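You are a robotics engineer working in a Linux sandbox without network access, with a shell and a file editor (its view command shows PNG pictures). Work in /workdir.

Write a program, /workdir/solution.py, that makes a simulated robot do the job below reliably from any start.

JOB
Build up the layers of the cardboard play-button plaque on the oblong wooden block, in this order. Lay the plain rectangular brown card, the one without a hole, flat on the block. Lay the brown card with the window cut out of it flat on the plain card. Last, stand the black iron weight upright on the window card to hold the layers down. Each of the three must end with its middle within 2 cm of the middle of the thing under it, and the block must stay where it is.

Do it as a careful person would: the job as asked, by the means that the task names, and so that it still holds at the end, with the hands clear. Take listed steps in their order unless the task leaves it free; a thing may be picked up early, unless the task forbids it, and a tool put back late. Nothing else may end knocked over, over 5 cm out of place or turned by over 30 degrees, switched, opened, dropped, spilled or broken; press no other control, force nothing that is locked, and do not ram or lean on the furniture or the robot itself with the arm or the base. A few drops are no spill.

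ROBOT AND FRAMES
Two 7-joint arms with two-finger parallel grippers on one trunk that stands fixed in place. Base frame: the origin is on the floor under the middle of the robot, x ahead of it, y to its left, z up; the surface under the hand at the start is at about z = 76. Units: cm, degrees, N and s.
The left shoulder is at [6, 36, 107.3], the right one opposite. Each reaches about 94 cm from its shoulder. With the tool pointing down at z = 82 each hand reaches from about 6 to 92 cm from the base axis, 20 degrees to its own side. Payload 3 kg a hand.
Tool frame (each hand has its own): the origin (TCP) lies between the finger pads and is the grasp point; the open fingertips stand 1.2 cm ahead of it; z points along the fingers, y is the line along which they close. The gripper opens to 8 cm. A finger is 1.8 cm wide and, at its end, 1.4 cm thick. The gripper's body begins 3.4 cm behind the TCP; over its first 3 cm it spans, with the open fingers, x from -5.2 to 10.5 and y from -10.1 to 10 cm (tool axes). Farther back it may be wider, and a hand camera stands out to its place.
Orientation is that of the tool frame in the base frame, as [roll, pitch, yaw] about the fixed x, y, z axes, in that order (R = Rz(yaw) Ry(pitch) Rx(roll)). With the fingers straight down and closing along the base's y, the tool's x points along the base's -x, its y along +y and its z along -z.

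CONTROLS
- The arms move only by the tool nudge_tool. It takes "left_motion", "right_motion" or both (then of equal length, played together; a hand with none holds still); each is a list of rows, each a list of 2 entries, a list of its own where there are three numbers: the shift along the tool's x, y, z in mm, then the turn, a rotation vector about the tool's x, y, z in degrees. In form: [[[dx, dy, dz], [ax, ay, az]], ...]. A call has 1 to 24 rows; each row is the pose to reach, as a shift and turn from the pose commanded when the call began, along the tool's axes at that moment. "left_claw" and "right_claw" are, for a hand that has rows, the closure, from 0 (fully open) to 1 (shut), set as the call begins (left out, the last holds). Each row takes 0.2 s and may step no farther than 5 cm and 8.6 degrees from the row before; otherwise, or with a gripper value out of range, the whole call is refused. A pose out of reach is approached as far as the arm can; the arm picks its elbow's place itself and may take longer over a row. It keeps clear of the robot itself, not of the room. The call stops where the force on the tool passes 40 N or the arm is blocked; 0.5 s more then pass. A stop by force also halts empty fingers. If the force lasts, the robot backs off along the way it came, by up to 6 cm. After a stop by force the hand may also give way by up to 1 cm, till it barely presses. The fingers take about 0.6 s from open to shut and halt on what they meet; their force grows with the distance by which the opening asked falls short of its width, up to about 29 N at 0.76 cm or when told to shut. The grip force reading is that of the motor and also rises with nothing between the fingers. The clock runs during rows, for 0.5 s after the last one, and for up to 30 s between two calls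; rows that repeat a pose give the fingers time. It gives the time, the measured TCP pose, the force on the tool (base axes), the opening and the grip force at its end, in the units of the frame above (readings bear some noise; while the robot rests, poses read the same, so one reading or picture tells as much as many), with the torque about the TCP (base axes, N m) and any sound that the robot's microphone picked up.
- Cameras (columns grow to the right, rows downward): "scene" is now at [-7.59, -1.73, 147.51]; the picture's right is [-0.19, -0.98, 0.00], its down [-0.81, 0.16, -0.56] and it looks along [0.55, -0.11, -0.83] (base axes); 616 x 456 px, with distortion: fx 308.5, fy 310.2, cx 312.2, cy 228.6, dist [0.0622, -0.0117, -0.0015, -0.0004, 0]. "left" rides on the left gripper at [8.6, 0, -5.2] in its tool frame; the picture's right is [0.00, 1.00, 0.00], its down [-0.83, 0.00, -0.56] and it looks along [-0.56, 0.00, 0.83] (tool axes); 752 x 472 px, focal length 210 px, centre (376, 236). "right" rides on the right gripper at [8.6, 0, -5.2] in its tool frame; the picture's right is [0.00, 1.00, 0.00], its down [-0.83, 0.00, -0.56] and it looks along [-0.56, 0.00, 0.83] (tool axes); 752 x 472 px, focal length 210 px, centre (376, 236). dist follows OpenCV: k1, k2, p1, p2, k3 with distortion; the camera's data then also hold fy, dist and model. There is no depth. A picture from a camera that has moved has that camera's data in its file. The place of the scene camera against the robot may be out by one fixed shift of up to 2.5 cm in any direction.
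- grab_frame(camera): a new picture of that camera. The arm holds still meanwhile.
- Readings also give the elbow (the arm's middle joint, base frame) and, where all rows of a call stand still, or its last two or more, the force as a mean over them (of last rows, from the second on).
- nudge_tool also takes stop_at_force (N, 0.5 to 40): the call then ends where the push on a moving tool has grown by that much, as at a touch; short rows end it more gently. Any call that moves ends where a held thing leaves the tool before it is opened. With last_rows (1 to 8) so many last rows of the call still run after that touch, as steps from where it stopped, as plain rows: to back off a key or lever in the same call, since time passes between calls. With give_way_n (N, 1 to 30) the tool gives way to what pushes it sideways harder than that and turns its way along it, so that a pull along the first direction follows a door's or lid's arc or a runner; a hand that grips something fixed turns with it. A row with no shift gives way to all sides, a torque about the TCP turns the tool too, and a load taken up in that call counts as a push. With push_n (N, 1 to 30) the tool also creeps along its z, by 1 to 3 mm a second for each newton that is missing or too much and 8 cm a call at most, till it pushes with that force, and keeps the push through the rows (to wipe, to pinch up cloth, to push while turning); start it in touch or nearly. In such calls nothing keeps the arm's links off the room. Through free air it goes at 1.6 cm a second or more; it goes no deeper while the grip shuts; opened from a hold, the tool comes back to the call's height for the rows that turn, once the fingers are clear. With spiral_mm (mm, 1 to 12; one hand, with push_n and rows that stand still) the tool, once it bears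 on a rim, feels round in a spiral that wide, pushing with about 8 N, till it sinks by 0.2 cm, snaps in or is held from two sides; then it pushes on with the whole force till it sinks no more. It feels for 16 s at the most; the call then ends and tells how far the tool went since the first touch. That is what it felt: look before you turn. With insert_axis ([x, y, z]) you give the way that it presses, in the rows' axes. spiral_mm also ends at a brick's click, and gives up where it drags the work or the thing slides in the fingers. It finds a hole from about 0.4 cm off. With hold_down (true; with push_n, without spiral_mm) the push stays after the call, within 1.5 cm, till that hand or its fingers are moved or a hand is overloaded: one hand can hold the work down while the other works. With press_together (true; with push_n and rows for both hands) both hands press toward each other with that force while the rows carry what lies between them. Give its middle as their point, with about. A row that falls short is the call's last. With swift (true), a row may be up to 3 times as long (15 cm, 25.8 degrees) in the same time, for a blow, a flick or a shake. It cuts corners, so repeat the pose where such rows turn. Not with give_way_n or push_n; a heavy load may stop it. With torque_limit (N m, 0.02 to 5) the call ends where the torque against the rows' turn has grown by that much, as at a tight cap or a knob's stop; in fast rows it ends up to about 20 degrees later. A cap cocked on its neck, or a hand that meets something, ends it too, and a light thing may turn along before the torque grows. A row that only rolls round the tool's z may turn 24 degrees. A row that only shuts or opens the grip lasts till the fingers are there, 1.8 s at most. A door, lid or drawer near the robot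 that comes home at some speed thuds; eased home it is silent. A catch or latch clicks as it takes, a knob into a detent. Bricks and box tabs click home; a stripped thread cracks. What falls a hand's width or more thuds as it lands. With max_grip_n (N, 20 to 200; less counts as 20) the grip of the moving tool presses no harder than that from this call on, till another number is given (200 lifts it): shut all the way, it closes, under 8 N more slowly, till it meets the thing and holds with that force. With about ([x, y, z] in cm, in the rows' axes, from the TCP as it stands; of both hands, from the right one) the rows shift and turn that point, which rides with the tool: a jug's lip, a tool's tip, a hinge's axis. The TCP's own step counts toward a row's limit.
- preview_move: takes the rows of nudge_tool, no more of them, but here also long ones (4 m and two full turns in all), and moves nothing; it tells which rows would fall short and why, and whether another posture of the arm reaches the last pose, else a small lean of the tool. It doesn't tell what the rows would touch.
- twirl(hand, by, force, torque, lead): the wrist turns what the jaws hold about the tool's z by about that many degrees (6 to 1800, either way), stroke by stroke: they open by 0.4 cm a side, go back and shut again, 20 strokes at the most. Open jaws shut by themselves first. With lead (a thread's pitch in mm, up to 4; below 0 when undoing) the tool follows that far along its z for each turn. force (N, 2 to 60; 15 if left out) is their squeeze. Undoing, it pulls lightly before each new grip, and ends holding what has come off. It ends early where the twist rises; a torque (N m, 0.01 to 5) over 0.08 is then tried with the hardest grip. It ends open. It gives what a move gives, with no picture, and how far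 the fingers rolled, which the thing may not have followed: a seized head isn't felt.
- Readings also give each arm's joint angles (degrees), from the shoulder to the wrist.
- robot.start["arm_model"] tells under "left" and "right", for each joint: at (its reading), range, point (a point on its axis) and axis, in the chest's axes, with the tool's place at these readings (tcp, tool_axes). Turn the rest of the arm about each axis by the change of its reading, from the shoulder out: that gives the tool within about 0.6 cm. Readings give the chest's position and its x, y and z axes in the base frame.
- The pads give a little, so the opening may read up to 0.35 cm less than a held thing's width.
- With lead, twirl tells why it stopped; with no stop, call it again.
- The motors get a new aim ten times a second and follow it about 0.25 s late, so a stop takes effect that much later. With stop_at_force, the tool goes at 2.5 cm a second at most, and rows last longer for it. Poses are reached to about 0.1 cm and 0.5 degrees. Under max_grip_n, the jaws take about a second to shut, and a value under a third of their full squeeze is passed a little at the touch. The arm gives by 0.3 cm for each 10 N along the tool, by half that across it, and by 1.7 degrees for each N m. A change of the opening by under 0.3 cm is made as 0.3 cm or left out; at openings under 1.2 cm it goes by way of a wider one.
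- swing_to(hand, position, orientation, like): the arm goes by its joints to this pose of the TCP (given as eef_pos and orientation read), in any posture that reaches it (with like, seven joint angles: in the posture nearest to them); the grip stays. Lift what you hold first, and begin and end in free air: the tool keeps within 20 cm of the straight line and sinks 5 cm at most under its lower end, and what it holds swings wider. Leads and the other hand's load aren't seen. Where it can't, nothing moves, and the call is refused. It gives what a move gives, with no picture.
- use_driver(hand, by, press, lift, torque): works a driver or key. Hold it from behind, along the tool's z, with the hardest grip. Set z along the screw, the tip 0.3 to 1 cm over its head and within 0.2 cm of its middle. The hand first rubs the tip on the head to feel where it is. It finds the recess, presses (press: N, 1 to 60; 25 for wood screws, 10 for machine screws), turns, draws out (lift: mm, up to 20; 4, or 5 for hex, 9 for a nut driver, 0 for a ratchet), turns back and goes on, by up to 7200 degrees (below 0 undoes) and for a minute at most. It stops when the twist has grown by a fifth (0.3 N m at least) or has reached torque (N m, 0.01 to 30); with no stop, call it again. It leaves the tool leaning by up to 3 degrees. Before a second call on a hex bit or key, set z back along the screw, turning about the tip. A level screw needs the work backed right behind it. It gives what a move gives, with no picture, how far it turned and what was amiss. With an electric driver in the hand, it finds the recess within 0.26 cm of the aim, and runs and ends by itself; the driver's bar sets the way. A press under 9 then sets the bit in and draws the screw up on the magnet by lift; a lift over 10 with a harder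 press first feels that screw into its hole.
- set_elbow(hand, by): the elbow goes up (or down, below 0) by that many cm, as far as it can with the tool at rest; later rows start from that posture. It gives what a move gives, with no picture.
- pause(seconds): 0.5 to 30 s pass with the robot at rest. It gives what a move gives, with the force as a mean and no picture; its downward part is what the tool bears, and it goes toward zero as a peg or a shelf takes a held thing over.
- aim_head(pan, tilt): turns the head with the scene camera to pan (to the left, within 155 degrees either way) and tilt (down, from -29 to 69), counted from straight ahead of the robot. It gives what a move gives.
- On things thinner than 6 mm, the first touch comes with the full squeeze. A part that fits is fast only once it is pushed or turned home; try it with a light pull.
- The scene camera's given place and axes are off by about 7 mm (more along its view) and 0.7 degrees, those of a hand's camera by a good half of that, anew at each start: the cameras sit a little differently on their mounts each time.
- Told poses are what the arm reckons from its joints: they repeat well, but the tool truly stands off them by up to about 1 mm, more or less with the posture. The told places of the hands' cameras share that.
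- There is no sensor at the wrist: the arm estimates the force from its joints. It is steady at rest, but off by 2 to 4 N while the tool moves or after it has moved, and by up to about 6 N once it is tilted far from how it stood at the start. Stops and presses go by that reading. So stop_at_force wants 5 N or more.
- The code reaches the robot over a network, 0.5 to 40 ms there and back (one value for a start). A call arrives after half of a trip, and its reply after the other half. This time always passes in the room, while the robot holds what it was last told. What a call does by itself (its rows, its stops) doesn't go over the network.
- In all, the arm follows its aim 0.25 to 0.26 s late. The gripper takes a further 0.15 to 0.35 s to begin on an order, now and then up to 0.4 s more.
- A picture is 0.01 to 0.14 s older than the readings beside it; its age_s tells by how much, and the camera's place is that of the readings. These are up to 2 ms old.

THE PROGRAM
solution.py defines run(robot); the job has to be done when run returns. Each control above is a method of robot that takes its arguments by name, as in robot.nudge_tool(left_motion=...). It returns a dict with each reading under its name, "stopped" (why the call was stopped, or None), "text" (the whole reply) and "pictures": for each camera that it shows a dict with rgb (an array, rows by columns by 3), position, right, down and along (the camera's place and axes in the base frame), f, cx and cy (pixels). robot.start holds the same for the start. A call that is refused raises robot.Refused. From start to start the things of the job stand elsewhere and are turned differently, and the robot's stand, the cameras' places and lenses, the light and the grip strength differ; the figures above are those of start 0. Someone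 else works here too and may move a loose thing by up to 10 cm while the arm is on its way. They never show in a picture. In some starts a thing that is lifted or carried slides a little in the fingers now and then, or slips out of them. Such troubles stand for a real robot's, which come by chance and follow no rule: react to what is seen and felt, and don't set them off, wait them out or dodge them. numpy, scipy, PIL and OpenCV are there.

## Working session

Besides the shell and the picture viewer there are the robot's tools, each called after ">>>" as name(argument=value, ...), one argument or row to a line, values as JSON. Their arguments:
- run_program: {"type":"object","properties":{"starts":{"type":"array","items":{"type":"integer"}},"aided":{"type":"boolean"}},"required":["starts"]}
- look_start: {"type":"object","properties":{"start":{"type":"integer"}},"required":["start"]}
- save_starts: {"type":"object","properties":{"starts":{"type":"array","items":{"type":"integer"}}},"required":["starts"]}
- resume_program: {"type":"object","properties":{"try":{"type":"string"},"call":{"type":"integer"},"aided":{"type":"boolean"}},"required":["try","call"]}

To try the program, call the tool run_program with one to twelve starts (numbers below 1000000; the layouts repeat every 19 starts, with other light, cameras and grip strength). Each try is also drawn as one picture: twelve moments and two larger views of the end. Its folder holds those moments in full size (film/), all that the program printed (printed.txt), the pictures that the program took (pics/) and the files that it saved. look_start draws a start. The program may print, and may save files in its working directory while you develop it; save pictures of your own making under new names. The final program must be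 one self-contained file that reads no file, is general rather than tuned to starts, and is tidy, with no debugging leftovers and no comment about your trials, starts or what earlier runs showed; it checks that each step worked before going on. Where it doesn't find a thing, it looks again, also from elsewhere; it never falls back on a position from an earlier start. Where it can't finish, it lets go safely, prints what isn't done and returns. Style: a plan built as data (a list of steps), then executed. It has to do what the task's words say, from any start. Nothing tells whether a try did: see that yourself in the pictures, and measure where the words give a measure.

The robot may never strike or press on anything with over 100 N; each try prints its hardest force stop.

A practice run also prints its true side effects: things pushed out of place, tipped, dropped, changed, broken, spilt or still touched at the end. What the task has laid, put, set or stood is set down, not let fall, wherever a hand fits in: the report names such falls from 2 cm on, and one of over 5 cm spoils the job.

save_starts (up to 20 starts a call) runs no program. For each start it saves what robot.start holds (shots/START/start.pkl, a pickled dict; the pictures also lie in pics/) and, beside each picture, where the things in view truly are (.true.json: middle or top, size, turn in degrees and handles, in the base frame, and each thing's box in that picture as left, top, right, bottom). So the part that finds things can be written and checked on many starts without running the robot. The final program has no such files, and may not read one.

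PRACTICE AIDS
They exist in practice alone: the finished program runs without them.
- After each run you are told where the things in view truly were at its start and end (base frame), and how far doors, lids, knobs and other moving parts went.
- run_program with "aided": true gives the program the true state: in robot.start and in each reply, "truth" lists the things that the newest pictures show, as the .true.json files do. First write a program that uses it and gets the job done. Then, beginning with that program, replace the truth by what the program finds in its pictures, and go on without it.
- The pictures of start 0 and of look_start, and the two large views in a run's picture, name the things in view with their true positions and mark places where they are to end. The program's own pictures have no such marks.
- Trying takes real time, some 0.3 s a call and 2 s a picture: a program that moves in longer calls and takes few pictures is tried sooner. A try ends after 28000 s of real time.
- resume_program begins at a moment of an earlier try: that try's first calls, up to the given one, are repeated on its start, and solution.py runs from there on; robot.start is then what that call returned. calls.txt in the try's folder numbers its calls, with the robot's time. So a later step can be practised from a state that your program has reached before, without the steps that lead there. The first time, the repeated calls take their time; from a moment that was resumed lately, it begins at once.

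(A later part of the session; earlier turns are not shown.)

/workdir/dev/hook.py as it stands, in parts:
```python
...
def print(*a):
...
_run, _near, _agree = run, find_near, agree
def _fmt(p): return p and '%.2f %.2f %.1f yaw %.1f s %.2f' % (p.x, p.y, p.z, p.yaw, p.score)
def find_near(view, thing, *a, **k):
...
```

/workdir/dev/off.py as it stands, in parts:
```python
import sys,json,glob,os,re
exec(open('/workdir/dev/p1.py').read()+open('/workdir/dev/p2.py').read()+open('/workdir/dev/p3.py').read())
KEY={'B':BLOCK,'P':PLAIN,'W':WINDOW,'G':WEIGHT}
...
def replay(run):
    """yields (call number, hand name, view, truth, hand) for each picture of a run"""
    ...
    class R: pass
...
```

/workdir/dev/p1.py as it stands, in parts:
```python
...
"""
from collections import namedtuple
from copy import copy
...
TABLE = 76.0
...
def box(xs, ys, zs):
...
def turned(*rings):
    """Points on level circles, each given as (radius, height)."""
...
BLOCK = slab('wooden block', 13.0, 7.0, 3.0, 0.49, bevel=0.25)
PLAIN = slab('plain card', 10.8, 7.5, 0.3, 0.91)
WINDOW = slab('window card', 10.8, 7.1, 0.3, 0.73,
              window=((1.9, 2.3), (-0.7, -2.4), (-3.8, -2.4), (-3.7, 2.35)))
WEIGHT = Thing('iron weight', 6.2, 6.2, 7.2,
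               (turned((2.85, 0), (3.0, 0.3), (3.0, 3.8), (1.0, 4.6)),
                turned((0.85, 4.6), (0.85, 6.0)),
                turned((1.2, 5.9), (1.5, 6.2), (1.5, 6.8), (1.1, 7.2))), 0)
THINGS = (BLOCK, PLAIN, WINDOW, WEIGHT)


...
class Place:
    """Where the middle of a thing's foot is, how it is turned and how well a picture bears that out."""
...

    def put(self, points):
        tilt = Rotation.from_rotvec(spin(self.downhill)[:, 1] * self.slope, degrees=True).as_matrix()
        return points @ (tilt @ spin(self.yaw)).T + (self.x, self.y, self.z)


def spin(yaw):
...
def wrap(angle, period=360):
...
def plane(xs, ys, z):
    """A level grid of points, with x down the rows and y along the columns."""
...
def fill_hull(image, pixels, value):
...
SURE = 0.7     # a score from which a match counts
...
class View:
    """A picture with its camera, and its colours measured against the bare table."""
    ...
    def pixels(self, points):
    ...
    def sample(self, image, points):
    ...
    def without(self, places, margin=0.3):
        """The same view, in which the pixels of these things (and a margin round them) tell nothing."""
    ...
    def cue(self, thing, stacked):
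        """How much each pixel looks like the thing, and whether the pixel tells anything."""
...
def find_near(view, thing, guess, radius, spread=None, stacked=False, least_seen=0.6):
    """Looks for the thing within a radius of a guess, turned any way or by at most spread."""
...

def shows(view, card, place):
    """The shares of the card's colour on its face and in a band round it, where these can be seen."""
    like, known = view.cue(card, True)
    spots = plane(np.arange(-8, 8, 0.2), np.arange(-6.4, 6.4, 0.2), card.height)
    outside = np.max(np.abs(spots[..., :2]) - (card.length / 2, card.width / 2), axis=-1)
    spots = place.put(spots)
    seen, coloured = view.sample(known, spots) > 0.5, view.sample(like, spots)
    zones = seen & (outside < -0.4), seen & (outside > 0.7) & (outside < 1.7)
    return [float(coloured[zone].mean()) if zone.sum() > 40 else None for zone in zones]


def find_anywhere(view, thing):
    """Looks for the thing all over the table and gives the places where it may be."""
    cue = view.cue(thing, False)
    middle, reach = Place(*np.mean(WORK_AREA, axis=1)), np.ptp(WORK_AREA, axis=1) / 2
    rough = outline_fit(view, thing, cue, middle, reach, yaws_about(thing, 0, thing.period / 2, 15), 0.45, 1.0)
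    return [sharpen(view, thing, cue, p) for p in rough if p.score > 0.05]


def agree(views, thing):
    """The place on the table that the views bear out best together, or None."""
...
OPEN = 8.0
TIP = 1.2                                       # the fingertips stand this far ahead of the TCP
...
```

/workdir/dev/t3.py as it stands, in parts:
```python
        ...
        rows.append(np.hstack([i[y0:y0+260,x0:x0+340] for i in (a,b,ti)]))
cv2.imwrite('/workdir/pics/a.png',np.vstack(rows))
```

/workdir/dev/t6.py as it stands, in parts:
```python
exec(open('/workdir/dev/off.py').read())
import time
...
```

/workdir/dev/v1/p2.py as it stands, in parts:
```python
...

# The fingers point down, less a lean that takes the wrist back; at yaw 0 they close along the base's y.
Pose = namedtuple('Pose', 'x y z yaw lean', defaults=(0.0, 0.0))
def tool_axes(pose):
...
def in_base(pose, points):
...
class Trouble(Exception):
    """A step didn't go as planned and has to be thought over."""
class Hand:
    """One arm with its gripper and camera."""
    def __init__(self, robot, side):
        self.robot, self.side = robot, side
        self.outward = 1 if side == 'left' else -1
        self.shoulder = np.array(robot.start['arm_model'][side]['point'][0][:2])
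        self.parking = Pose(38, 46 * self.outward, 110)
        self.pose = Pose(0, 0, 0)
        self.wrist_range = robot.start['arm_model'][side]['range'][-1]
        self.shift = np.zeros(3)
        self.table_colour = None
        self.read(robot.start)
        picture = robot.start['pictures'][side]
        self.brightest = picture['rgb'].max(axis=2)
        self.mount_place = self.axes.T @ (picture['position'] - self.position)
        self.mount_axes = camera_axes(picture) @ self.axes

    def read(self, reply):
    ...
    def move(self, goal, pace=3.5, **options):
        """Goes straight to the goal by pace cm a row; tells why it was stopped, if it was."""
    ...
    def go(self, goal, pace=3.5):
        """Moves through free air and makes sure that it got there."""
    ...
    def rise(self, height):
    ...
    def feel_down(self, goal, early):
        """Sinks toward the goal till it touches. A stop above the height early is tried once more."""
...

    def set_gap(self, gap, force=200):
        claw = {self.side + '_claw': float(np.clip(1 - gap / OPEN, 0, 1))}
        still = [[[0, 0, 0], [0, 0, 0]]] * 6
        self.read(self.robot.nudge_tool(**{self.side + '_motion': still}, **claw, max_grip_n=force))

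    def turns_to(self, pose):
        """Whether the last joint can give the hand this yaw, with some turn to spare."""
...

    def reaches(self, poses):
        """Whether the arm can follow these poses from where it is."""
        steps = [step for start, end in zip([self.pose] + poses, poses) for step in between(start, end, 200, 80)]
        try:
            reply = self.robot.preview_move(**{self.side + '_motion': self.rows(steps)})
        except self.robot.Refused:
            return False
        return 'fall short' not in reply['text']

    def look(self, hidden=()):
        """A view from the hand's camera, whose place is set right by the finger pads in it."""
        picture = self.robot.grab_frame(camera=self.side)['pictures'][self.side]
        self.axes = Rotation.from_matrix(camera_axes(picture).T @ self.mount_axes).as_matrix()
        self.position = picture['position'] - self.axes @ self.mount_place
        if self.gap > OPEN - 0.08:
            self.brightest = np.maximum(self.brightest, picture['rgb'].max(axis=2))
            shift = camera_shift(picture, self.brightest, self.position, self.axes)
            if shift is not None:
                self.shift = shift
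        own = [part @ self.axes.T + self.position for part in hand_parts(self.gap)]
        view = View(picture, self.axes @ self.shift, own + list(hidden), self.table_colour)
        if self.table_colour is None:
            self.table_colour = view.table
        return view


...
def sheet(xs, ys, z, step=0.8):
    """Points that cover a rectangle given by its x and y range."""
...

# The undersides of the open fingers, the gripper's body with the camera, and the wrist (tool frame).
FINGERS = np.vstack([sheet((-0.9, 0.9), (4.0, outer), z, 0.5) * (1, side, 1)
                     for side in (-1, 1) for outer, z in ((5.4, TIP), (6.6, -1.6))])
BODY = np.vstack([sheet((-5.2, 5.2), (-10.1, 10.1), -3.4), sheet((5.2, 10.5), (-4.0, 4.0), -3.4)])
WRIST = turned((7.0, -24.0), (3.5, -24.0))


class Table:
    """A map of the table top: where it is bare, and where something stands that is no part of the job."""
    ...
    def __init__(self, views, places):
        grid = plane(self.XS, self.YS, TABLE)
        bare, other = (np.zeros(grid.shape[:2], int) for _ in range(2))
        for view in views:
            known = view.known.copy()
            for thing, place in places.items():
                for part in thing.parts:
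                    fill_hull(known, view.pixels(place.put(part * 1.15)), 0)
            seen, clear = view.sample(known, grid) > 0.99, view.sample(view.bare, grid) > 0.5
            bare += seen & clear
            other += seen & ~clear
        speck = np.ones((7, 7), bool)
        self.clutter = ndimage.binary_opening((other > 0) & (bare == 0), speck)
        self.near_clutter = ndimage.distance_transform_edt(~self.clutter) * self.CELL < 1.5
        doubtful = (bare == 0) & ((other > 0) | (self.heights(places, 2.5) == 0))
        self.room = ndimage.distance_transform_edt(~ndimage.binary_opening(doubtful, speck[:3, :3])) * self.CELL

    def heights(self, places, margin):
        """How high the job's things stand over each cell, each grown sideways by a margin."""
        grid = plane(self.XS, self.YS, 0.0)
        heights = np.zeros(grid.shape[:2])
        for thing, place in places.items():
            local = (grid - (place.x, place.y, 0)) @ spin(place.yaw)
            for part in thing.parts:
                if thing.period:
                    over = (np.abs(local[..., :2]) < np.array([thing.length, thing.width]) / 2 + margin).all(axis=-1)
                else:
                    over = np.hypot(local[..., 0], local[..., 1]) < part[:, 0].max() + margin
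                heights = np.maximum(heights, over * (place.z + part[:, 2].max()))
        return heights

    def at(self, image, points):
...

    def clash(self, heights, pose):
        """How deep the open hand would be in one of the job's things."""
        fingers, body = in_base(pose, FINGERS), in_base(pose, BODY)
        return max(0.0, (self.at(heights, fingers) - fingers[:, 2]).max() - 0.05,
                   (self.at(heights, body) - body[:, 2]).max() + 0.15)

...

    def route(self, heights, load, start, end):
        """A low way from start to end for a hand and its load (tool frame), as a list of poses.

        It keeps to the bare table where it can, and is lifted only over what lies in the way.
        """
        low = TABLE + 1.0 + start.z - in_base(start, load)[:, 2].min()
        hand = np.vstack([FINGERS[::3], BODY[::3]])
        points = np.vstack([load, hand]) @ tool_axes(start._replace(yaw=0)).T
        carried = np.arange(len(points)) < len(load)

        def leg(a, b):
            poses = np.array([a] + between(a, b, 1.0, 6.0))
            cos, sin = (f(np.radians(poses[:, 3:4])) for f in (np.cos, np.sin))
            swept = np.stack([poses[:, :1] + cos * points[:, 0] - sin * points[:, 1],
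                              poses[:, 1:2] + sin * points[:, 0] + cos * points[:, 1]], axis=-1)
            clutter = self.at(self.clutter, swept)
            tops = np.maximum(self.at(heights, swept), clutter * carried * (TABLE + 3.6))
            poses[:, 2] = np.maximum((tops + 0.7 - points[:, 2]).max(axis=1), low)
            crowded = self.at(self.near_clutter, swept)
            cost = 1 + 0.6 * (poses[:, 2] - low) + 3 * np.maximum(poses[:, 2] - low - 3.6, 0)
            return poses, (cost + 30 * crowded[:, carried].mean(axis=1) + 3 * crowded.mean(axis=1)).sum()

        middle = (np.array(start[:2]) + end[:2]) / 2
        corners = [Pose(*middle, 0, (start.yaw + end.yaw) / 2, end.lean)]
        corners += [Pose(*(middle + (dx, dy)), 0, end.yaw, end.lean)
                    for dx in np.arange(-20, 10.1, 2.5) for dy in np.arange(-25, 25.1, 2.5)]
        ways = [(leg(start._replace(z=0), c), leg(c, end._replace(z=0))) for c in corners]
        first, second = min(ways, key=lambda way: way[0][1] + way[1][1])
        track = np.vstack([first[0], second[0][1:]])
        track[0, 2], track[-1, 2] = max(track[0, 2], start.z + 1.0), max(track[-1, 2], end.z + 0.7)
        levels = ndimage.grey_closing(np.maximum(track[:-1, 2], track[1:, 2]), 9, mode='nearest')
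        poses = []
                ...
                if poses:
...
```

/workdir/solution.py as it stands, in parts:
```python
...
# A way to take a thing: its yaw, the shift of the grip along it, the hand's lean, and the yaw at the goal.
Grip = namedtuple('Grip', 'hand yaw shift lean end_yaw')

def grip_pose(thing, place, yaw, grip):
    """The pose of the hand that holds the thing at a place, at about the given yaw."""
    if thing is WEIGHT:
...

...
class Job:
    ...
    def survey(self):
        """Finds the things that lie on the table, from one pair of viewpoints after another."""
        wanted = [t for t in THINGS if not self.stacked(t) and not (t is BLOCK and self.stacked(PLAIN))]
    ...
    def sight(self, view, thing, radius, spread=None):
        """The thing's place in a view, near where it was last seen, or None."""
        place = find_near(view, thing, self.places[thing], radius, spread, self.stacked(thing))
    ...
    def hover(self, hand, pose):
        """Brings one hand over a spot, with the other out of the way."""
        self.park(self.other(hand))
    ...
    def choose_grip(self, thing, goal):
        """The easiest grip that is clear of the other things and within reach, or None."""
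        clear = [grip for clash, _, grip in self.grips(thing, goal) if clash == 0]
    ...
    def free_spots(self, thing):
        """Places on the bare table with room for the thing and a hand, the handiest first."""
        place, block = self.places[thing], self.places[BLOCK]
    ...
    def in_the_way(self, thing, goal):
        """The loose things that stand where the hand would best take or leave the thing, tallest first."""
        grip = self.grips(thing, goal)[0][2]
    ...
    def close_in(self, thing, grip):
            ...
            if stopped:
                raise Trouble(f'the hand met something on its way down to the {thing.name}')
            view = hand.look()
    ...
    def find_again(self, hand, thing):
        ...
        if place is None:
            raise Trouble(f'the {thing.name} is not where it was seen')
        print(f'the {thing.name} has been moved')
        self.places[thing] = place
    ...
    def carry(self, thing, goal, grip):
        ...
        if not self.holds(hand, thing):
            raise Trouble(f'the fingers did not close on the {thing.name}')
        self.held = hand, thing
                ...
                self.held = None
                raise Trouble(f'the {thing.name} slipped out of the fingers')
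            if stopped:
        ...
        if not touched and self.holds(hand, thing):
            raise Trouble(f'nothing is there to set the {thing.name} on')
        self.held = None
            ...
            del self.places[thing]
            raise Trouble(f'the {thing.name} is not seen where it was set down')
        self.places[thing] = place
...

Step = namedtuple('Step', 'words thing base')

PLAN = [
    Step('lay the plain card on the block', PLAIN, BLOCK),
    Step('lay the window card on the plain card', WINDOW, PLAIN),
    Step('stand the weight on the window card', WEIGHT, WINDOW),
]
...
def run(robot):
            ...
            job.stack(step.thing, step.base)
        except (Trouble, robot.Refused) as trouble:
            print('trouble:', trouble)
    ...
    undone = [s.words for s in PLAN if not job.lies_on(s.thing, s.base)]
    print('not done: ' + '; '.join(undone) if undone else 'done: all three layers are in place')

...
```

```bash
cd /workdir && python3 - <<'E'
p=open('dev/p1.py').read()
a=p.index("def shows(view"); b=p.index("def find_anywhere")
p=p[:a]+'''def find_at_block(view, thing, block, top):
    """Looks for the thing on the stack that reaches up to top, beside it and leaning on it. May give None."""
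    fits = [find_near(view, thing, replace(block, z=top), 11, None, True, 0.35)]
    if fits[0].score < 0.85 or fits[0].apart(block) > 3:
        fits.append(find_near(view, thing, block, 15, None, True))
        if thing in CARDS:
            fits.append(find_leaning(view, thing, block, top))
    best = max(fits, key=lambda p: p.score - 0.03 * (p.slope > 0))
    return best if best.score > SURE else None


def still_under(view, card, place):
    """Whether a partly hidden card shows its colour where it was laid, and not round that place."""
    like, known = view.cue(card, True)
    spots = plane(np.arange(-8, 8, 0.2), np.arange(-6.4, 6.4, 0.2), card.height)
    outside = np.max(np.abs(spots[..., :2]) - (card.length / 2, card.width / 2), axis=-1)
    seen, coloured = view.sample(known, place.put(spots)) > 0.5, view.sample(like, place.put(spots))
    face, band = coloured[seen & (outside < -0.4)], coloured[seen & (outside > 0.7) & (outside < 1.7)]
    return (face.size < 100 or face.mean() > 0.4) and (band.size < 100 or band.mean() < 0.1)


'''+p[b:]
p=p.replace("THINGS = (BLOCK, PLAIN, WINDOW, WEIGHT)\n","CARDS = (PLAIN, WINDOW)\nLAYERS = (PLAIN, WINDOW, WEIGHT)\nTHINGS = (BLOCK,) + LAYERS\n")
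p=p.replace("from collections import namedtuple","from collections import Counter, namedtuple")
p=p.replace('''    def put(self, points):''','''    def shifted(self, by):
        return replace(self, x=self.x + by[0], y=self.y + by[1])

    def put(self, points):''')
open('dev/p1.py','w').write(p)

p=open('dev/p2.py').read()
p=p.replace('''    def look(self, hidden=()):''','''    def look(self):''').replace("own + list(hidden), self.table_colour","own, self.table_colour")
p=p.replace('''# The undersides of the open fingers, the gripper's body with the camera, and the wrist (tool frame).
FINGERS = np.vstack([sheet((-0.9, 0.9), (4.0, outer), z, 0.5) * (1, side, 1)
                     for side in (-1, 1) for outer, z in ((5.4, TIP), (6.6, -1.6))])
''','''def footprint(thing, margin=0.0):
    return sheet(*((-size / 2 - margin, size / 2 + margin) for size in (thing.length, thing.width)), 0, 1.0)


def fingers(gap):
    return np.vstack([sheet((-0.9, 0.9), (gap / 2, gap / 2 + thick), z, 0.5) * (1, side, 1)
                      for side in (-1, 1) for thick, z in ((1.4, TIP), (2.6, -1.6))])


# The undersides of the open and the shut fingers, the gripper's body with the camera, and the wrist (tool frame).
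FINGERS, FIST = fingers(OPEN), fingers(0)
''')
p=p.replace('''            known = view.known.copy()
            for thing, place in places.items():
                for part in thing.parts:
                    fill_hull(known, view.pixels(place.put(part * 1.15)), 0)
            seen, clear = view.sample(known, grid) > 0.99, view.sample(view.bare, grid) > 0.5
''','''            seen = view.sample(view.without(places, 0.7).known, grid) > 0.99
            clear = view.sample(view.bare, grid) > 0.5
''')
p=p.replace("heights = np.maximum(heights, over * (place.z + part[:, 2].max()))","heights = np.maximum(heights, over * place.put(part)[:, 2].max())")
a=p.index("    def clash(self"); b=p.index("    def route(self")
p=p[:a]+'''    def clashes(self, heights, pose, tips=FINGERS):
        """Whether the hand would be in one of the job's things."""
        tips, body = in_base(pose, tips), in_base(pose, BODY)
        return (self.at(heights, tips) > tips[:, 2] + 0.05).any() or (self.at(heights, body) > body[:, 2] - 0.15).any()

    def blocks(self, heights, pose, tips=FINGERS):
        """Whether the hand would be in one of the job's things, or its fingers in something else."""
        points = in_base(pose, tips)
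        return self.at(self.clutter, points[points[:, 2] < TABLE + 2.9]).any() or self.clashes(heights, pose, tips)

    def crowding(self, pose):
        """A cost for having the hand over other things, whose heights aren't known."""
        return sum(weight * self.at(self.near_clutter, in_base(pose, part)).mean()
                   for weight, part in ((5, FINGERS), (8, BODY), (5, WRIST)))

'''+p[b:]
p=p.replace('''        It keeps to the bare table where it can, and is lifted only over what lies in the way.
''','''        It keeps to the bare table where it can, is lifted only over what lies in the way,
        and comes over the block from its end.
''')
p=p.replace('''            clutter = self.at(self.clutter, swept)
            tops = np.maximum(self.at(heights, swept), clutter * carried * (TABLE + 3.6))
            poses[:, 2] = np.maximum((tops + 0.7 - points[:, 2]).max(axis=1), low)
            crowded = self.at(self.near_clutter, swept)
            cost = 1 + 0.6 * (poses[:, 2] - low) + 3 * np.maximum(poses[:, 2] - low - 3.6, 0)
            return poses, (cost + 30 * crowded[:, carried].mean(axis=1) + 3 * crowded.mean(axis=1)).sum()

        middle = (np.array(start[:2]) + end[:2]) / 2
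        corners = [Pose(*middle, 0, (start.yaw + end.yaw) / 2, end.lean)]
        corners += [Pose(*(middle + (dx, dy)), 0, end.yaw, end.lean)
                    for dx in np.arange(-20, 10.1, 2.5) for dy in np.arange(-25, 25.1, 2.5)]
''','''            tops = np.maximum(self.at(heights, swept), self.at(self.clutter, swept) * carried * (TABLE + 3.6))
            poses[:, 2] = np.maximum((tops + CLEARANCE - points[:, 2]).max(axis=1), low)
            lifted = poses[:, 2] - low
            sideways = abs(np.sin(np.arctan2(b.y - a.y, b.x - a.x) - np.radians(block.yaw)))
            crowded = self.at(self.near_clutter, swept)
            cost = (1 + (lifted > 2) * (1 + 4 * sideways) + 3 * np.maximum(lifted - 3.8, 0)
                    + 6 * (tops[:, carried] > 0).mean(axis=1) * (lifted < 2)
                    + 30 * crowded[:, carried].mean(axis=1) + 3 * crowded.mean(axis=1))
            return poses, cost.sum()

        spots = Place(end.x, end.y, 0, wrap(block.yaw, 180)).put(box(np.arange(-30, 10, 3), np.arange(-36, 37, 3), (0,)))
        corners = [Pose(*spot, end.yaw, end.lean) for spot in spots if spot[0] > min(36, start.x)]
        corners.append(Pose(*(np.add(start, end) / 2))._replace(z=0))
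''')
p=p.replace("def route(self, heights, load, start, end):","def route(self, heights, block, load, start, end):")
p=p.replace("low = TABLE + 1.0 + start.z","low = TABLE + CLEARANCE + start.z")
p=p.replace("max(track[0, 2], start.z + 1.0), max(track[-1, 2], end.z + 0.7)","max(track[0, 2], start.z + CLEARANCE), max(track[-1, 2], end.z + CLEARANCE)")
p=p.replace('''WRIST = turned((7.0, -24.0), (3.5, -24.0))
''','''WRIST = turned((7.0, -24.0), (3.5, -24.0))
CLEARANCE = 1.0         # a load is carried this far over whatever is under it
''')
open('dev/p2.py','w').write(p)
E
cat > dev/p3.py <<'E'


# ---------------------------------------------------------------- the job

CENTRED = 1.4           # a layer farther than this from the middle of the one under it is laid anew
TRAVEL = TABLE + 14     # at this height the fingers pass over all the job's things
KNOB = 6.0              # height over the weight's foot at which its knob is gripped
KNOB_WIDTH = 3.2
SHIFTS = (0, -1.5, 1.5, -3, 3)                  # where along a card it may be gripped
STATIONS = ((44, 22, 0), (36, 16, -15), (50, 18, 15), (40, 38, 0))      # the hands' x and y and the head's pan

# A way to take a thing: the hand's yaw, the shift of the grip along the thing, the hand's lean, its yaw at the goal.
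Grip = namedtuple('Grip', 'hand yaw shift lean end_yaw', defaults=(0, 0, 0))


def grip_pose(thing, place, yaw, grip):
    """The pose of the hand that holds the thing at a place, at about the given yaw."""
    if thing is WEIGHT:
        return Pose(place.x, place.y, place.z + KNOB, yaw, grip.lean)
    yaw += wrap(place.yaw - yaw, 180)
    x, y, _ = spin(yaw)[:, 0] * grip.shift + (place.x, place.y, 0)
    return Pose(x, y, place.z + TIP, yaw, grip.lean)


def holds(hand, thing):
    width = KNOB_WIDTH if thing is WEIGHT else thing.width
    return hand.squeeze > 5 and -0.42 < hand.gap - width < 0.2


class Job:
    """What is known of the things, and the ways to handle them."""

    def __init__(self, robot):
        self.robot = robot
        self.hands = [Hand(robot, 'left'), Hand(robot, 'right')]
        self.stations = list(STATIONS)
        self.places = {}
        self.table = None
        self.held = None
        self.misses = Counter()         # grips in a row that failed, for each thing

    def others(self, *things):
        return {thing: place for thing, place in self.places.items() if thing not in things}

    def stacked(self, thing):
        return thing in self.places and self.places[thing].z > TABLE + 2.9

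    def off_table(self, thing):
        """Whether the thing is stacked or leans on the block."""
        return thing in self.places and self.places[thing].z > TABLE

    def lies_on(self, thing, base):
        return (self.stacked(thing) and base in self.places
                and self.places[thing].apart(self.places[base]) < CENTRED)

    def level_for(self, thing):
        """How high the stack is under the thing's layer."""
        return TABLE + BLOCK.height + sum(card.height for card in LAYERS[:LAYERS.index(thing)] if self.stacked(card))

    # -- getting about

    def park(self, hand):
        if np.linalg.norm(hand.position - hand.parking[:3]) > 2:
            hand.rise(TRAVEL + 2)
            hand.go(hand.parking, pace=4.5)

    def make_way(self, hand):
        self.park(self.hands[hand is self.hands[0]])

    def hover(self, hand, pose):
        """Brings one hand over a spot, with the other out of the way."""
        self.make_way(hand)
        hand.rise(TRAVEL)
        hand.go(pose._replace(z=max(pose.z, TRAVEL)))

    # -- looking

    def take_stock(self):
        """Finds out anew where everything is."""
        measured = BLOCK in self.places and self.inspect_stack()
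        self.survey()
        if BLOCK not in self.places or not (measured or self.inspect_stack()):
            raise Trouble('the block is not found')

    def survey(self):
        """Finds the things that lie on the table, from one pair of viewpoints after another."""
        settled = {t: p for t, p in self.places.items() if t is BLOCK or self.off_table(t)}
        self.places = dict(settled)
        for _ in STATIONS:
            x, y, pan = self.stations[0]
            for hand in self.hands:
                hand.rise(TRAVEL + 2)
            for hand in sorted(self.hands, key=lambda h: h.position[2]):
                hand.go(Pose(x, y * hand.outward, 109), pace=4.5)
            views = [hand.look() for hand in self.hands]
            self.robot.aim_head(pan=pan, tilt=52)
            scene = View(self.robot.grab_frame(camera='scene')['pictures']['scene'])
            for thing in THINGS:
                place = thing not in self.places and agree([v.without(settled) for v in views + [scene]], thing)
                if place and all(place.apart(p) > 3 for t, p in self.places.items() if BLOCK in (thing, t)):
                    self.places[thing] = place
            self.table = Table(views, self.places)
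            self.stations = self.stations[1:] + self.stations[:1]
            if len(self.places) == len(THINGS):
                return

    def inspect_stack(self, view=None):
        """Works out from the top down what is on the block, and measures the block. False if it is gone."""
        block, above = self.places[BLOCK], {}
        if view is None:
            hand = min(self.hands, key=lambda h: np.linalg.norm(h.shoulder - block.xy))
            self.hover(hand, Pose(block.x - 2, block.y, TRAVEL + 3))
            view = hand.look()
        for thing in reversed(LAYERS):
            if thing in self.places and not self.off_table(thing):
                continue
            rest = view.without(above)
            if not (above and self.stacked(thing) and still_under(rest, thing, self.places[thing])):
                self.note(thing, find_at_block(rest, thing, block, self.level_for(thing)))
            if self.off_table(thing):
                above[thing] = self.places[thing]
        for thing in filter(self.stacked, LAYERS):
            self.places[thing] = replace(self.places[thing], z=self.level_for(thing))
        seen = find_near(view.without(self.others(BLOCK)), BLOCK, block, 11, least_seen=0.25)
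        if not above:
            self.note(BLOCK, seen if seen.score > SURE else None)
        elif seen.score > SURE and seen.apart(block) > 1:
            self.note(BLOCK, seen)
        return BLOCK in self.places

    def note(self, thing, place):
        if place is None:
            self.places.pop(thing, None)
        else:
            self.places[thing] = place

    def sight(self, view, thing, radius, spread=None):
        """The thing's place in a view, near where it was last seen, or None."""
        for by_tint in (True,) if self.stacked(thing) else (False, True):
            place = find_near(view, thing, self.places[thing], radius, spread, by_tint)
            if place.score > SURE:
                return place
        return None

    def find_again(self, hand, thing):
        """Looks from higher up for a thing that is no longer where it was."""
        hand.rise(TRAVEL + 4)
        self.note(thing, self.sight(hand.look(), thing, 13))
        if thing not in self.places:
            raise Trouble(f'the {thing.name} is not where it was seen')

    # -- choosing how to go about it

    def grips(self, thing, goal):
        """The ways to take the thing to the goal, the easiest first, each with its two poses."""
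        place = self.places[thing]
        if thing is WEIGHT:
            ways = [(yaw, 0, lean, end) for yaw in range(-90, 91, 30) for lean in (0, 20) for end in {yaw, 0}]
        else:
            turns = [wrap(p.yaw, 180) + np.array([0, -180, 180]) for p in (place, goal)]
            ways = [(yaw, shift, 0, end) for yaw in turns[0] for end in turns[1] for shift in SHIFTS]
        options = []
        for grip in (Grip(hand, *way) for way in ways for hand in self.hands):
            poses = grip_pose(thing, place, grip.yaw, grip), grip_pose(thing, goal, grip.end_yaw, grip)
            if all(grip.hand.turns_to(pose) for pose in poses):
                turning = abs(grip.yaw) + abs(grip.end_yaw) + abs(grip.yaw - grip.end_yaw)
                cost = sum(self.table.crowding(pose) + grip.hand.strain(pose) for pose in poses)
                options.append((cost + abs(grip.shift) / 2 + grip.lean / 40 + turning / 60, grip, poses))
        return [option[1:] for option in sorted(options, key=lambda option: option[0])]

    def within_reach(self, hand, first, last):
        self.make_way(hand)
        return hand.reaches([first._replace(z=first.z + 8), first, last, last._replace(z=last.z + 8)])

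    def choose_grip(self, thing, goal):
        """The easiest grip that is clear of the other things and within reach, or None."""
        heights = self.table.heights(self.others(thing), 0.3)
        clear = [(grip, poses) for grip, poses in self.grips(thing, goal)
                 if not any(self.table.blocks(heights, pose) for pose in poses)]
        return next((grip for grip, poses in clear[:24] if self.within_reach(grip.hand, *poses)), None)

    def in_the_way(self, thing, goal):
        """The loose things that stand where the hand would best take or leave the thing, tallest first."""
        poses = self.grips(thing, goal)[0][1]
        loose = [t for t in reversed(LAYERS) if t in self.others(thing) and not self.off_table(t)]
        return [t for t in loose
                if any(self.table.clashes(self.table.heights({t: self.places[t]}, 0.3), pose) for pose in poses)]

    def free_spots(self, thing):
        """Places on the bare table with room for the thing and a hand, the handiest first."""
        place, block = self.places[thing], self.places[BLOCK]
        spots = box(np.arange(36, 72, 2), np.arange(-44, 44, 2), (TABLE,))
        room = self.table.at(self.table.room, spots)
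        apart = np.min([np.linalg.norm(spots[:, :2] - p.xy, axis=1) for p in self.others(thing).values()], axis=0)
        moved = np.linalg.norm(spots[:, :2] - place.xy, axis=1)
        cost = moved + 0.5 * np.linalg.norm(spots[:, :2] - block.xy, axis=1) + 4 * np.maximum(10 - room, 0)
        cost += 6 * np.maximum(17 - apart, 0) + 2 * np.maximum(42 - spots[:, 0], 0)
        usable = np.flatnonzero((room > thing.length / 2 + 2) & (apart > 14) & (moved > 4))
        chosen = []
        for k in usable[np.argsort(cost[usable])]:
            spot = Place(spots[k, 0], spots[k, 1], TABLE, block.yaw)
            if len(chosen) < 4 and all(spot.apart(other) > 6 for other in chosen):
                chosen.append(spot)
        return chosen

    def pushes(self, card):
        """Ways to push a card to where it lies flat and can be taken: direction, level and how far its edge goes."""
        place = self.places[card]
        if place.slope:
            downhill = spin(place.downhill)[:2, 0]
            edge = (self.places[BLOCK].put(BLOCK.parts[0])[:, :2] @ downhill).max()
            yield place.downhill, self.level_for(card) + 0.25, edge + 2.5 - (place.put(card.parts[0])[:, :2] @ downhill).min()
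            return
        heights, roomy = (self.table.heights(self.others(card), margin) for margin in (0.0, 1.2))
        for distance in (3, 5, 7, 9, 12):
            for heading in place.yaw + np.arange(0, 360, 90):
                way = [place.shifted(spin(heading)[:, 0] * d) for d in range(1, distance + 2)]
                swept = np.vstack([p.put(footprint(card, -0.4)) for p in way])
                grips = [grip_pose(card, way[-2], 0, Grip(None, 0, shift)) for shift in SHIFTS[:3]]
                if (self.table.at(self.table.room, swept).all() and not self.table.at(heights, swept).any()
                        and sum(not self.table.blocks(roomy, pose) for pose in grips) > 1):
                    yield heading, TABLE, distance

    # -- handling

    def close_in(self, thing, grip):
        """Lowers the open hand round the thing, looking again on the way. False if the thing isn't there."""
        hand, planned = grip.hand, self.places[thing]
        self.hover(hand, grip_pose(thing, planned, grip.yaw, grip)._replace(z=planned.z + thing.height + 9))
        view = hand.look()
        for other in self.others(thing, BLOCK):
            if not self.off_table(other):
                self.places[other] = self.sight(view, other, 2, 10) or self.places[other]
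        for lift in ((2.8, 0.0) if thing is WEIGHT else (4.0, 0.9, 0.0)):
            for _ in range(3):
                place = self.sight(view, thing, 2.5, 10)
                if place is None or place.apart(planned) > 2:
                    return False
                self.places[thing] = place
                target = grip_pose(thing, place, grip.yaw, grip)
                miss = tool_axes(target).T @ np.r_[hand.position[:2] - target[:2], 0]
                if lift > 0 or (abs(miss[1]) < (0.4 if thing is WEIGHT else 0.1) and abs(miss[0]) < 0.4):
                    break
                hand.move(target._replace(z=hand.pose.z))
                view = hand.look()
            if lift > 0:
                stopped = hand.move(target._replace(z=target.z + lift), pace=2.0, stop_at_force=10)
            elif thing is WEIGHT:
                stopped = hand.move(target, pace=0.5, stop_at_force=10)
            else:
                sink = -0.05 if self.stacked(thing) else 0.6
                hand.feel_down(target._replace(z=target.z - sink), early=target.z + 0.2)
                stopped = hand.pose.z > target.z + 0.7
            if stopped:
                self.misses[thing] += 1
                raise Trouble(f'the hand met something on its way down to the {thing.name}')
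            view = hand.look()
        place = self.sight(view, thing, 1.5, 0)
        return place is not None and place.apart(self.places[thing]) < 1

    def carry(self, thing, goal, grip):
        """Takes the thing up, carries it low, sets it down at the goal and looks at the result."""
        hand = grip.hand
        if not self.close_in(thing, grip):
            self.find_again(hand, thing)
            print(f'the {thing.name} has been moved')
            return
        start, origin = hand.pose, self.places[thing]
        end = grip_pose(thing, goal, grip.end_yaw, grip)._replace(z=start.z + goal.z - origin.z)
        load = (origin.put(footprint(thing)) - start[:3]) @ tool_axes(start)
        route = self.table.route(self.table.heights(self.others(thing), 1.2), self.places[BLOCK], load, start, end)
        hand.set_gap(*((0,) if thing is WEIGHT else (thing.width - 0.6, LIGHT_GRIP)))
        self.misses[thing] = 0 if holds(hand, thing) else self.misses[thing] + 1
        if self.misses[thing]:
            raise Trouble(f'the fingers did not close on the {thing.name}')
        self.held = hand, thing
        del self.places[thing]

        def check_load():
            """Where the thing is in the fingers now. One that has sunk in them is carried no farther."""
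            turn = hand.pose.yaw - start.yaw
            x, y, z = hand.position + spin(turn) @ (np.r_[origin.xy, origin.z] - start[:3])
            expected = Place(x, y, z, origin.yaw + turn)
            seen = find_held(hand.look(), thing, expected)
            if seen.score > SURE and seen.z < expected.z - 0.5:
                raise Trouble(f'the {thing.name} has sunk in the fingers')
            return seen if seen.score > SURE else expected

        for pose in route:
            if hand.pose.z > start.z + 2 * CLEARANCE and thing is WEIGHT:
                check_load()
            self.haul(pose)
        slid = check_load().xy - goal.xy
        if np.linalg.norm(slid) > 0.35:
            self.haul(hand.pose._replace(x=hand.pose.x - slid[0], y=hand.pose.y - slid[1]))
        if not hand.feel_down(hand.pose._replace(z=end.z - 1.0), early=end.z + 0.25) and holds(hand, thing):
            raise Trouble(f'nothing is there to set the {thing.name} on')
        self.held = None
        hand.set_gap(OPEN)
        hand.rise(goal.z + thing.height + 9)
        if goal.z > TABLE:
            self.inspect_stack(hand.look())
        else:
            self.places[thing] = goal
            self.note(thing, self.sight(hand.look(), thing, 4))
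        if thing not in self.places:
            raise Trouble(f'the {thing.name} is not seen where it was set down')

    def haul(self, pose):
        """Moves the held thing on, and makes sure that it came along."""
        hand, thing = self.held
        stopped = hand.move(pose, pace=2.5)
        if not holds(hand, thing):
            self.held = None
            raise Trouble(f'the {thing.name} slipped out of the fingers')
        if stopped or np.linalg.norm(hand.position - pose[:3]) > 1.0:
            raise Trouble(f'the hand was held up while it carried the {thing.name}')

    def carry_to_any(self, thing, goals):
        """Carries the thing to the first of the goals for which there is a grip. False if there is none."""
        for goal in goals:
            grip = self.choose_grip(thing, goal)
            if grip:
                self.carry(thing, goal, grip)
                return True
        return False

    def push(self, card):
        """Pushes a card by its edge, with shut fingers, off the block or out into the open. False if it can't."""
        place, heights = self.places[card], self.table.heights(self.others(card), 0.3)
        for heading, level, distance in self.pushes(card):
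            along = spin(heading)[:2, 0]
            edge = place.xy + along * ((place.put(card.parts[0])[:, :2] - place.xy) @ along).min()
            for yaw in wrap(heading, 180), wrap(heading + 90, 180):
                start, end = (Pose(*(edge + along * d), level + TIP, yaw) for d in (-2.3, distance - 1.0))
                if any(self.table.blocks(heights, pose, FIST) for pose in (start, end)):
                    continue
                for hand in sorted(self.hands, key=lambda h: h.strain(start)):
                    if hand.turns_to(start) and self.within_reach(hand, start, end):
                        self.stroke(hand, start, end)
                        self.places[card] = Place(*(place.xy + along * distance), TABLE, place.yaw)
                        self.misses[card] = 0
                        self.find_again(hand, card)
                        return True
        return False

    def stroke(self, hand, start, end):
        """Draws the shut fingertips level from start to end."""
        self.hover(hand, start)
        hand.set_gap(0, LIGHT_GRIP)
        hand.move(start._replace(z=start.z + 0.8), pace=2.0, stop_at_force=10)
        hand.feel_down(start._replace(z=start.z - (0.5 if start.z < TABLE + 2 else 0)), early=start.z + 0.2)
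        if hand.pose.z < start.z + 0.25:
            hand.move(end._replace(z=hand.pose.z), pace=0.5, stop_at_force=12)
        hand.rise(TRAVEL)
        hand.set_gap(OPEN)

    def bring(self, thing, goals):
        """Carries the thing to one of the goals, or does one thing that makes this possible."""
        place = self.places[thing]
        pushable = thing in CARDS and not self.stacked(thing)
        if pushable and (place.slope or self.misses[thing] > 1) and self.push(thing):
            return
        if not place.slope and goals:
            if self.carry_to_any(thing, goals):
                return
            for other in self.in_the_way(thing, goals[0]) + [thing]:
                if self.carry_to_any(other, self.free_spots(other)):
                    return
            if pushable and self.push(thing):
                return
        raise Trouble(f'there is no way to take the {thing.name}')

    def stack(self, thing, base):
        """Works toward having the thing centred on its base, with nothing on top of it."""
        for upper in reversed(LAYERS[LAYERS.index(thing) + 1:]):
            if self.off_table(upper):
                print(f'the {upper.name} has to come off first')
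                return self.bring(upper, self.free_spots(upper))
        for needed in (BLOCK, thing):
            if needed not in self.places:
                raise Trouble(f'the {needed.name} is not found')
        under = self.places[base]
        return self.bring(thing, [replace(under, z=under.z + base.height)])

    def let_go(self):
        """Sets down whatever is held, opens the hands and lifts them."""
        if self.held:
            (hand, thing), self.held = self.held, None
            hand.feel_down(hand.pose._replace(z=TABLE + (KNOB if thing is WEIGHT else TIP) - 1.0), early=0)
        for hand in self.hands:
            if hand.gap < OPEN - 0.2:
                hand.set_gap(OPEN)
            hand.rise(TRAVEL + 2)


# ---------------------------------------------------------------- the plan

Step = namedtuple('Step', 'words thing base')

PLAN = [
    Step('lay the plain card on the block', PLAIN, BLOCK),
    Step('lay the window card on the plain card', WINDOW, PLAIN),
    Step('stand the weight on the window card', WEIGHT, WINDOW),
]
MOST_ROUNDS = 20


def run(robot):
    job = Job(robot)
    lost = True
    for _ in range(MOST_ROUNDS):
        try:
            if lost:
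                job.let_go()
                job.take_stock()
                lost = False
            step = next((s for s in PLAN if not job.lies_on(s.thing, s.base)), None)
            if step is None:
                break
            print('step:', step.words)
            job.stack(step.thing, step.base)
        except (Trouble, robot.Refused) as trouble:
            print('trouble:', trouble)
            lost = True
    try:
        job.let_go()
        for hand in job.hands:
            job.park(hand)
    except (Trouble, robot.Refused) as trouble:
        print('trouble:', trouble)
    undone = [s.words for s in PLAN if not job.lies_on(s.thing, s.base)]
    print('not done: ' + '; '.join(undone) if undone else 'done: all three layers are in place')
E
python3 - <<'E'
p=open('/workdir/dev/p2.py').read()
p=p.replace('''    def reaches(self, poses):''','''    def strain(self, pose):
        """A cost that grows with the arm's stretch, steeply near the end of its reach."""
        stretch = np.linalg.norm(in_base(pose, np.array([0, 0, -20.0]))[:2] - self.shoulder)
        return stretch / 30 + (max(0, stretch - 72) / 3.5) ** 2

    def reaches(self, poses):''')
p=p.replace('''# The fingers point down, less''','''LIGHT_GRIP, FULL_GRIP = 20, 200         # N

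# The fingers point down, less''').replace("def set_gap(self, gap, force=200):","def set_gap(self, gap, force=FULL_GRIP):")
open('/workdir/dev/p2.py','w').write(p)
h=open('/workdir/dev/hook.py').read()
h=h.replace("def _fmt(p): return p and '%.2f %.2f %.1f yaw %.1f s %.2f' % (p.x, p.y, p.z, p.yaw, p.score)","""def _fmt(p): return p and '%.2f %.2f %.1f yaw %.1f s %.2f' % (p.x, p.y, p.z, p.yaw, p.score) + (' slope %.0f/%.0f' % (p.slope, p.downhill) if p.slope else '')
def _logged(f):
    def g(view, thing, *a, **k):
        p = f(view, thing, *a, **k); _bi.print('     ', f.__name__, thing.name, _fmt(p) if isinstance(p, Place) else p, file=_LOG, flush=True); return p
    return g
find_held, find_leaning, still_under = map(_logged, (find_held, find_leaning, still_under))""")
open('/workdir/dev/hook.py','w').write(h)
E
cd /workdir; sh dev/build.sh
cat > dev/t7.py <<'E'
# planning on recorded first surveys: grips and routes, drawn on the clutter map
exec(open('/workdir/dev/off.py').read())
import time
tiles=[]
for run in sys.argv[1:]:
    views=[];hands=[]
    for n,h,v,e,hand in replay(run):
        if h=='scene': break
        views.append(v()); hands.append(hand)
    job=Job.__new__(Job); job.hands=hands; job.misses=Counter()
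    job.places={t:agree(views,t) for t in THINGS}; job.table=T=Table(views,job.places)
    job.within_reach=lambda hand,a,b: all(np.linalg.norm(in_base(p,np.array([0,0,-20.]))[:2]-hand.shoulder)<80 for p in (a,b))
    im=np.dstack([np.where(T.clutter,60,np.where(T.room>0,230,150))]*3).astype('u1')
    px=lambda P:np.round(np.c_[(P[:,1]-T.YS[0]),(P[:,0]-T.XS[0])]/T.CELL).astype('i4')
    for t,p in job.places.items(): cv2.polylines(im,[cv2.convexHull(px(p.put(t.parts[0])))],True,(0,120,200))
    out=[]
    for st,col in zip(PLAN,((0,0,255),(0,160,0),(255,0,0))):
        u=job.places[st.base]; goal=replace(u,z=u.z+st.base.height); g=job.choose_grip(st.thing,goal)
        if g is None:
            o=job.in_the_way(st.thing,goal); out.append('aside:'+str([t.name for t in o])); job.places[o[0]]=job.free_spots(o[0])[0]; g=job.choose_grip(st.thing,goal)
        o=job.places[st.thing]; a=grip_pose(st.thing,o,g.yaw,g); b=grip_pose(st.thing,goal,g.end_yaw,g); load=(o.put(footprint(st.thing))-a[:3])@tool_axes(a)
        t0=time.time(); r=T.route(T.heights(job.others(st.thing),1.2),job.places[BLOCK],load,a,b); R=np.array([a]+r)
        cv2.polylines(im,[px(R)],False,col); out.append('%s y%.0f s%.1f l%d n%d up%.1f %.1fs'%(g.hand.side[0],g.yaw,g.shift,g.lean,len(r),R[:,2].max()-a.z,time.time()-t0)); job.places[st.thing]=goal
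    print(run[-2:],' | '.join(out)); tiles.append(im[60:330,80:440][::-1,::-1])
while len(tiles)%4: tiles.append(tiles[0]*0)
cv2.imwrite('/workdir/pics/a.png',np.vstack([np.hstack(tiles[i:i+4]) for i in range(0,len(tiles),4)]))
E
python3 dev/t7.py 009_start{2,3,5,6,7,8,9,10,11,13,14,15} 008_start{4,12,16,18}
```

```text
t2 r y0 s0.0 l0 n3 up4.0 0.3s | l y0 s0.0 l0 n7 up4.3 0.3s | r y0 s0.0 l20 n7 up4.6 0.3sTraceback (most recent call last):
  File "/workdir/dev/t7.py", line 7, in <module>
    for n,h,v,e,hand in replay(run):
                        ~~~~~~^^^^^
  File "<string>", line 12, in replay
TypeError: 'numpy.ndarray' object is not callable
```

View /workdir/pics/a.png

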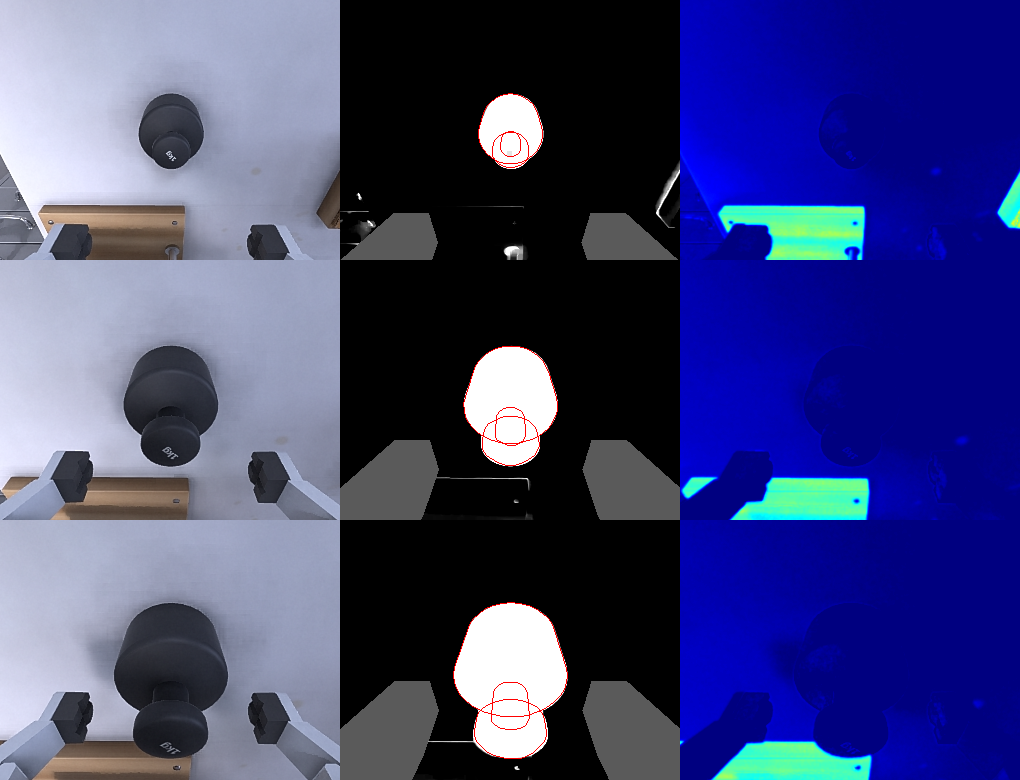

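```bash
cd /workdir && sed -i 's/; load=(o.put/; LD=(o.put/; s/job.places\[BLOCK\],load,a,b/job.places[BLOCK],LD,a,b/' dev/t7.py && python3 dev/t7.py 009_start{2,3,5,6,7,8,9,10,11,13,14,15} 008_start{4,12,16,18}
```

```text
t2 r y0 s0.0 l0 n3 up4.0 0.3s | l y0 s0.0 l0 n7 up4.3 0.3s | r y0 s0.0 l20 n7 up4.6 0.3s
t3 r y1 s0.0 l0 n5 up4.0 0.2s | l y-1 s0.0 l0 n7 up4.3 0.2s | r y0 s0.0 l20 n7 up4.6 0.2s
t5 r y1 s0.0 l0 n5 up4.0 0.3s | l y-1 s-1.5 l0 n7 up4.3 0.3s | r y0 s0.0 l0 n7 up4.6 0.2s
t6 l y0 s0.0 l0 n7 up4.0 0.2s | l y-1 s0.0 l0 n7 up4.3 0.2s | r y0 s0.0 l0 n7 up4.6 0.2s
t7 r y0 s0.0 l0 n5 up4.0 0.2s | r y0 s0.0 l0 n7 up4.3 0.3s | r y0 s0.0 l20 n7 up4.6 0.2s
t8 aside:['iron weight'] | r y0 s0.0 l0 n5 up4.0 0.2s | l y0 s0.0 l0 n7 up4.3 0.2s | r y0 s0.0 l0 n7 up4.6 0.2s
t9 r y0 s0.0 l0 n5 up4.0 0.2s | r y-1 s0.0 l0 n7 up4.3 0.2s | r y0 s0.0 l20 n7 up4.6 0.2s
10 r y0 s0.0 l0 n7 up4.0 0.3s | r y-1 s0.0 l0 n7 up4.3 0.3s | r y0 s0.0 l20 n7 up4.6 0.2s
11 l y0 s0.0 l0 n7 up4.0 0.2s | l y-1 s0.0 l0 n7 up4.3 0.2s | r y0 s0.0 l0 n7 up4.6 0.2s
13 aside:['iron weight'] | r y1 s0.0 l0 n5 up4.0 0.2s | r y-1 s0.0 l0 n7 up4.3 0.3s | r y0 s0.0 l0 n7 up4.6 0.2s
14 r y0 s0.0 l0 n7 up4.0 0.3s | l y-1 s-1.5 l0 n7 up4.3 0.3s | r y0 s0.0 l20 n7 up4.6 0.3s
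15 r y1 s0.0 l0 n5 up4.0 0.2s | l y0 s0.0 l0 n7 up4.3 0.2s | r y0 s0.0 l20 n7 up4.6 0.2s
t4 r y0 s0.0 l0 n7 up4.0 0.3s | l y-1 s-3.0 l0 n7 up4.3 0.3s | r y0 s0.0 l20 n7 up4.6 0.2s
12 r y0 s0.0 l0 n9 up4.0 0.3s | l y-1 s0.0 l0 n4 up4.3 0.3s | r y0 s0.0 l0 n7 up4.6 0.3s
16 aside:['iron weight'] | r y1 s0.0 l0 n9 up4.0 0.2s | l y-1 s0.0 l0 n7 up4.3 0.3s | r y0 s0.0 l20 n7 up4.6 0.3s
18 r y180 s0.0 l0 n10 up4.0 0.3s | r y-1 s0.0 l0 n7 up4.3 0.3s | r y0 s0.0 l0 n7 up4.6 0.2s
```

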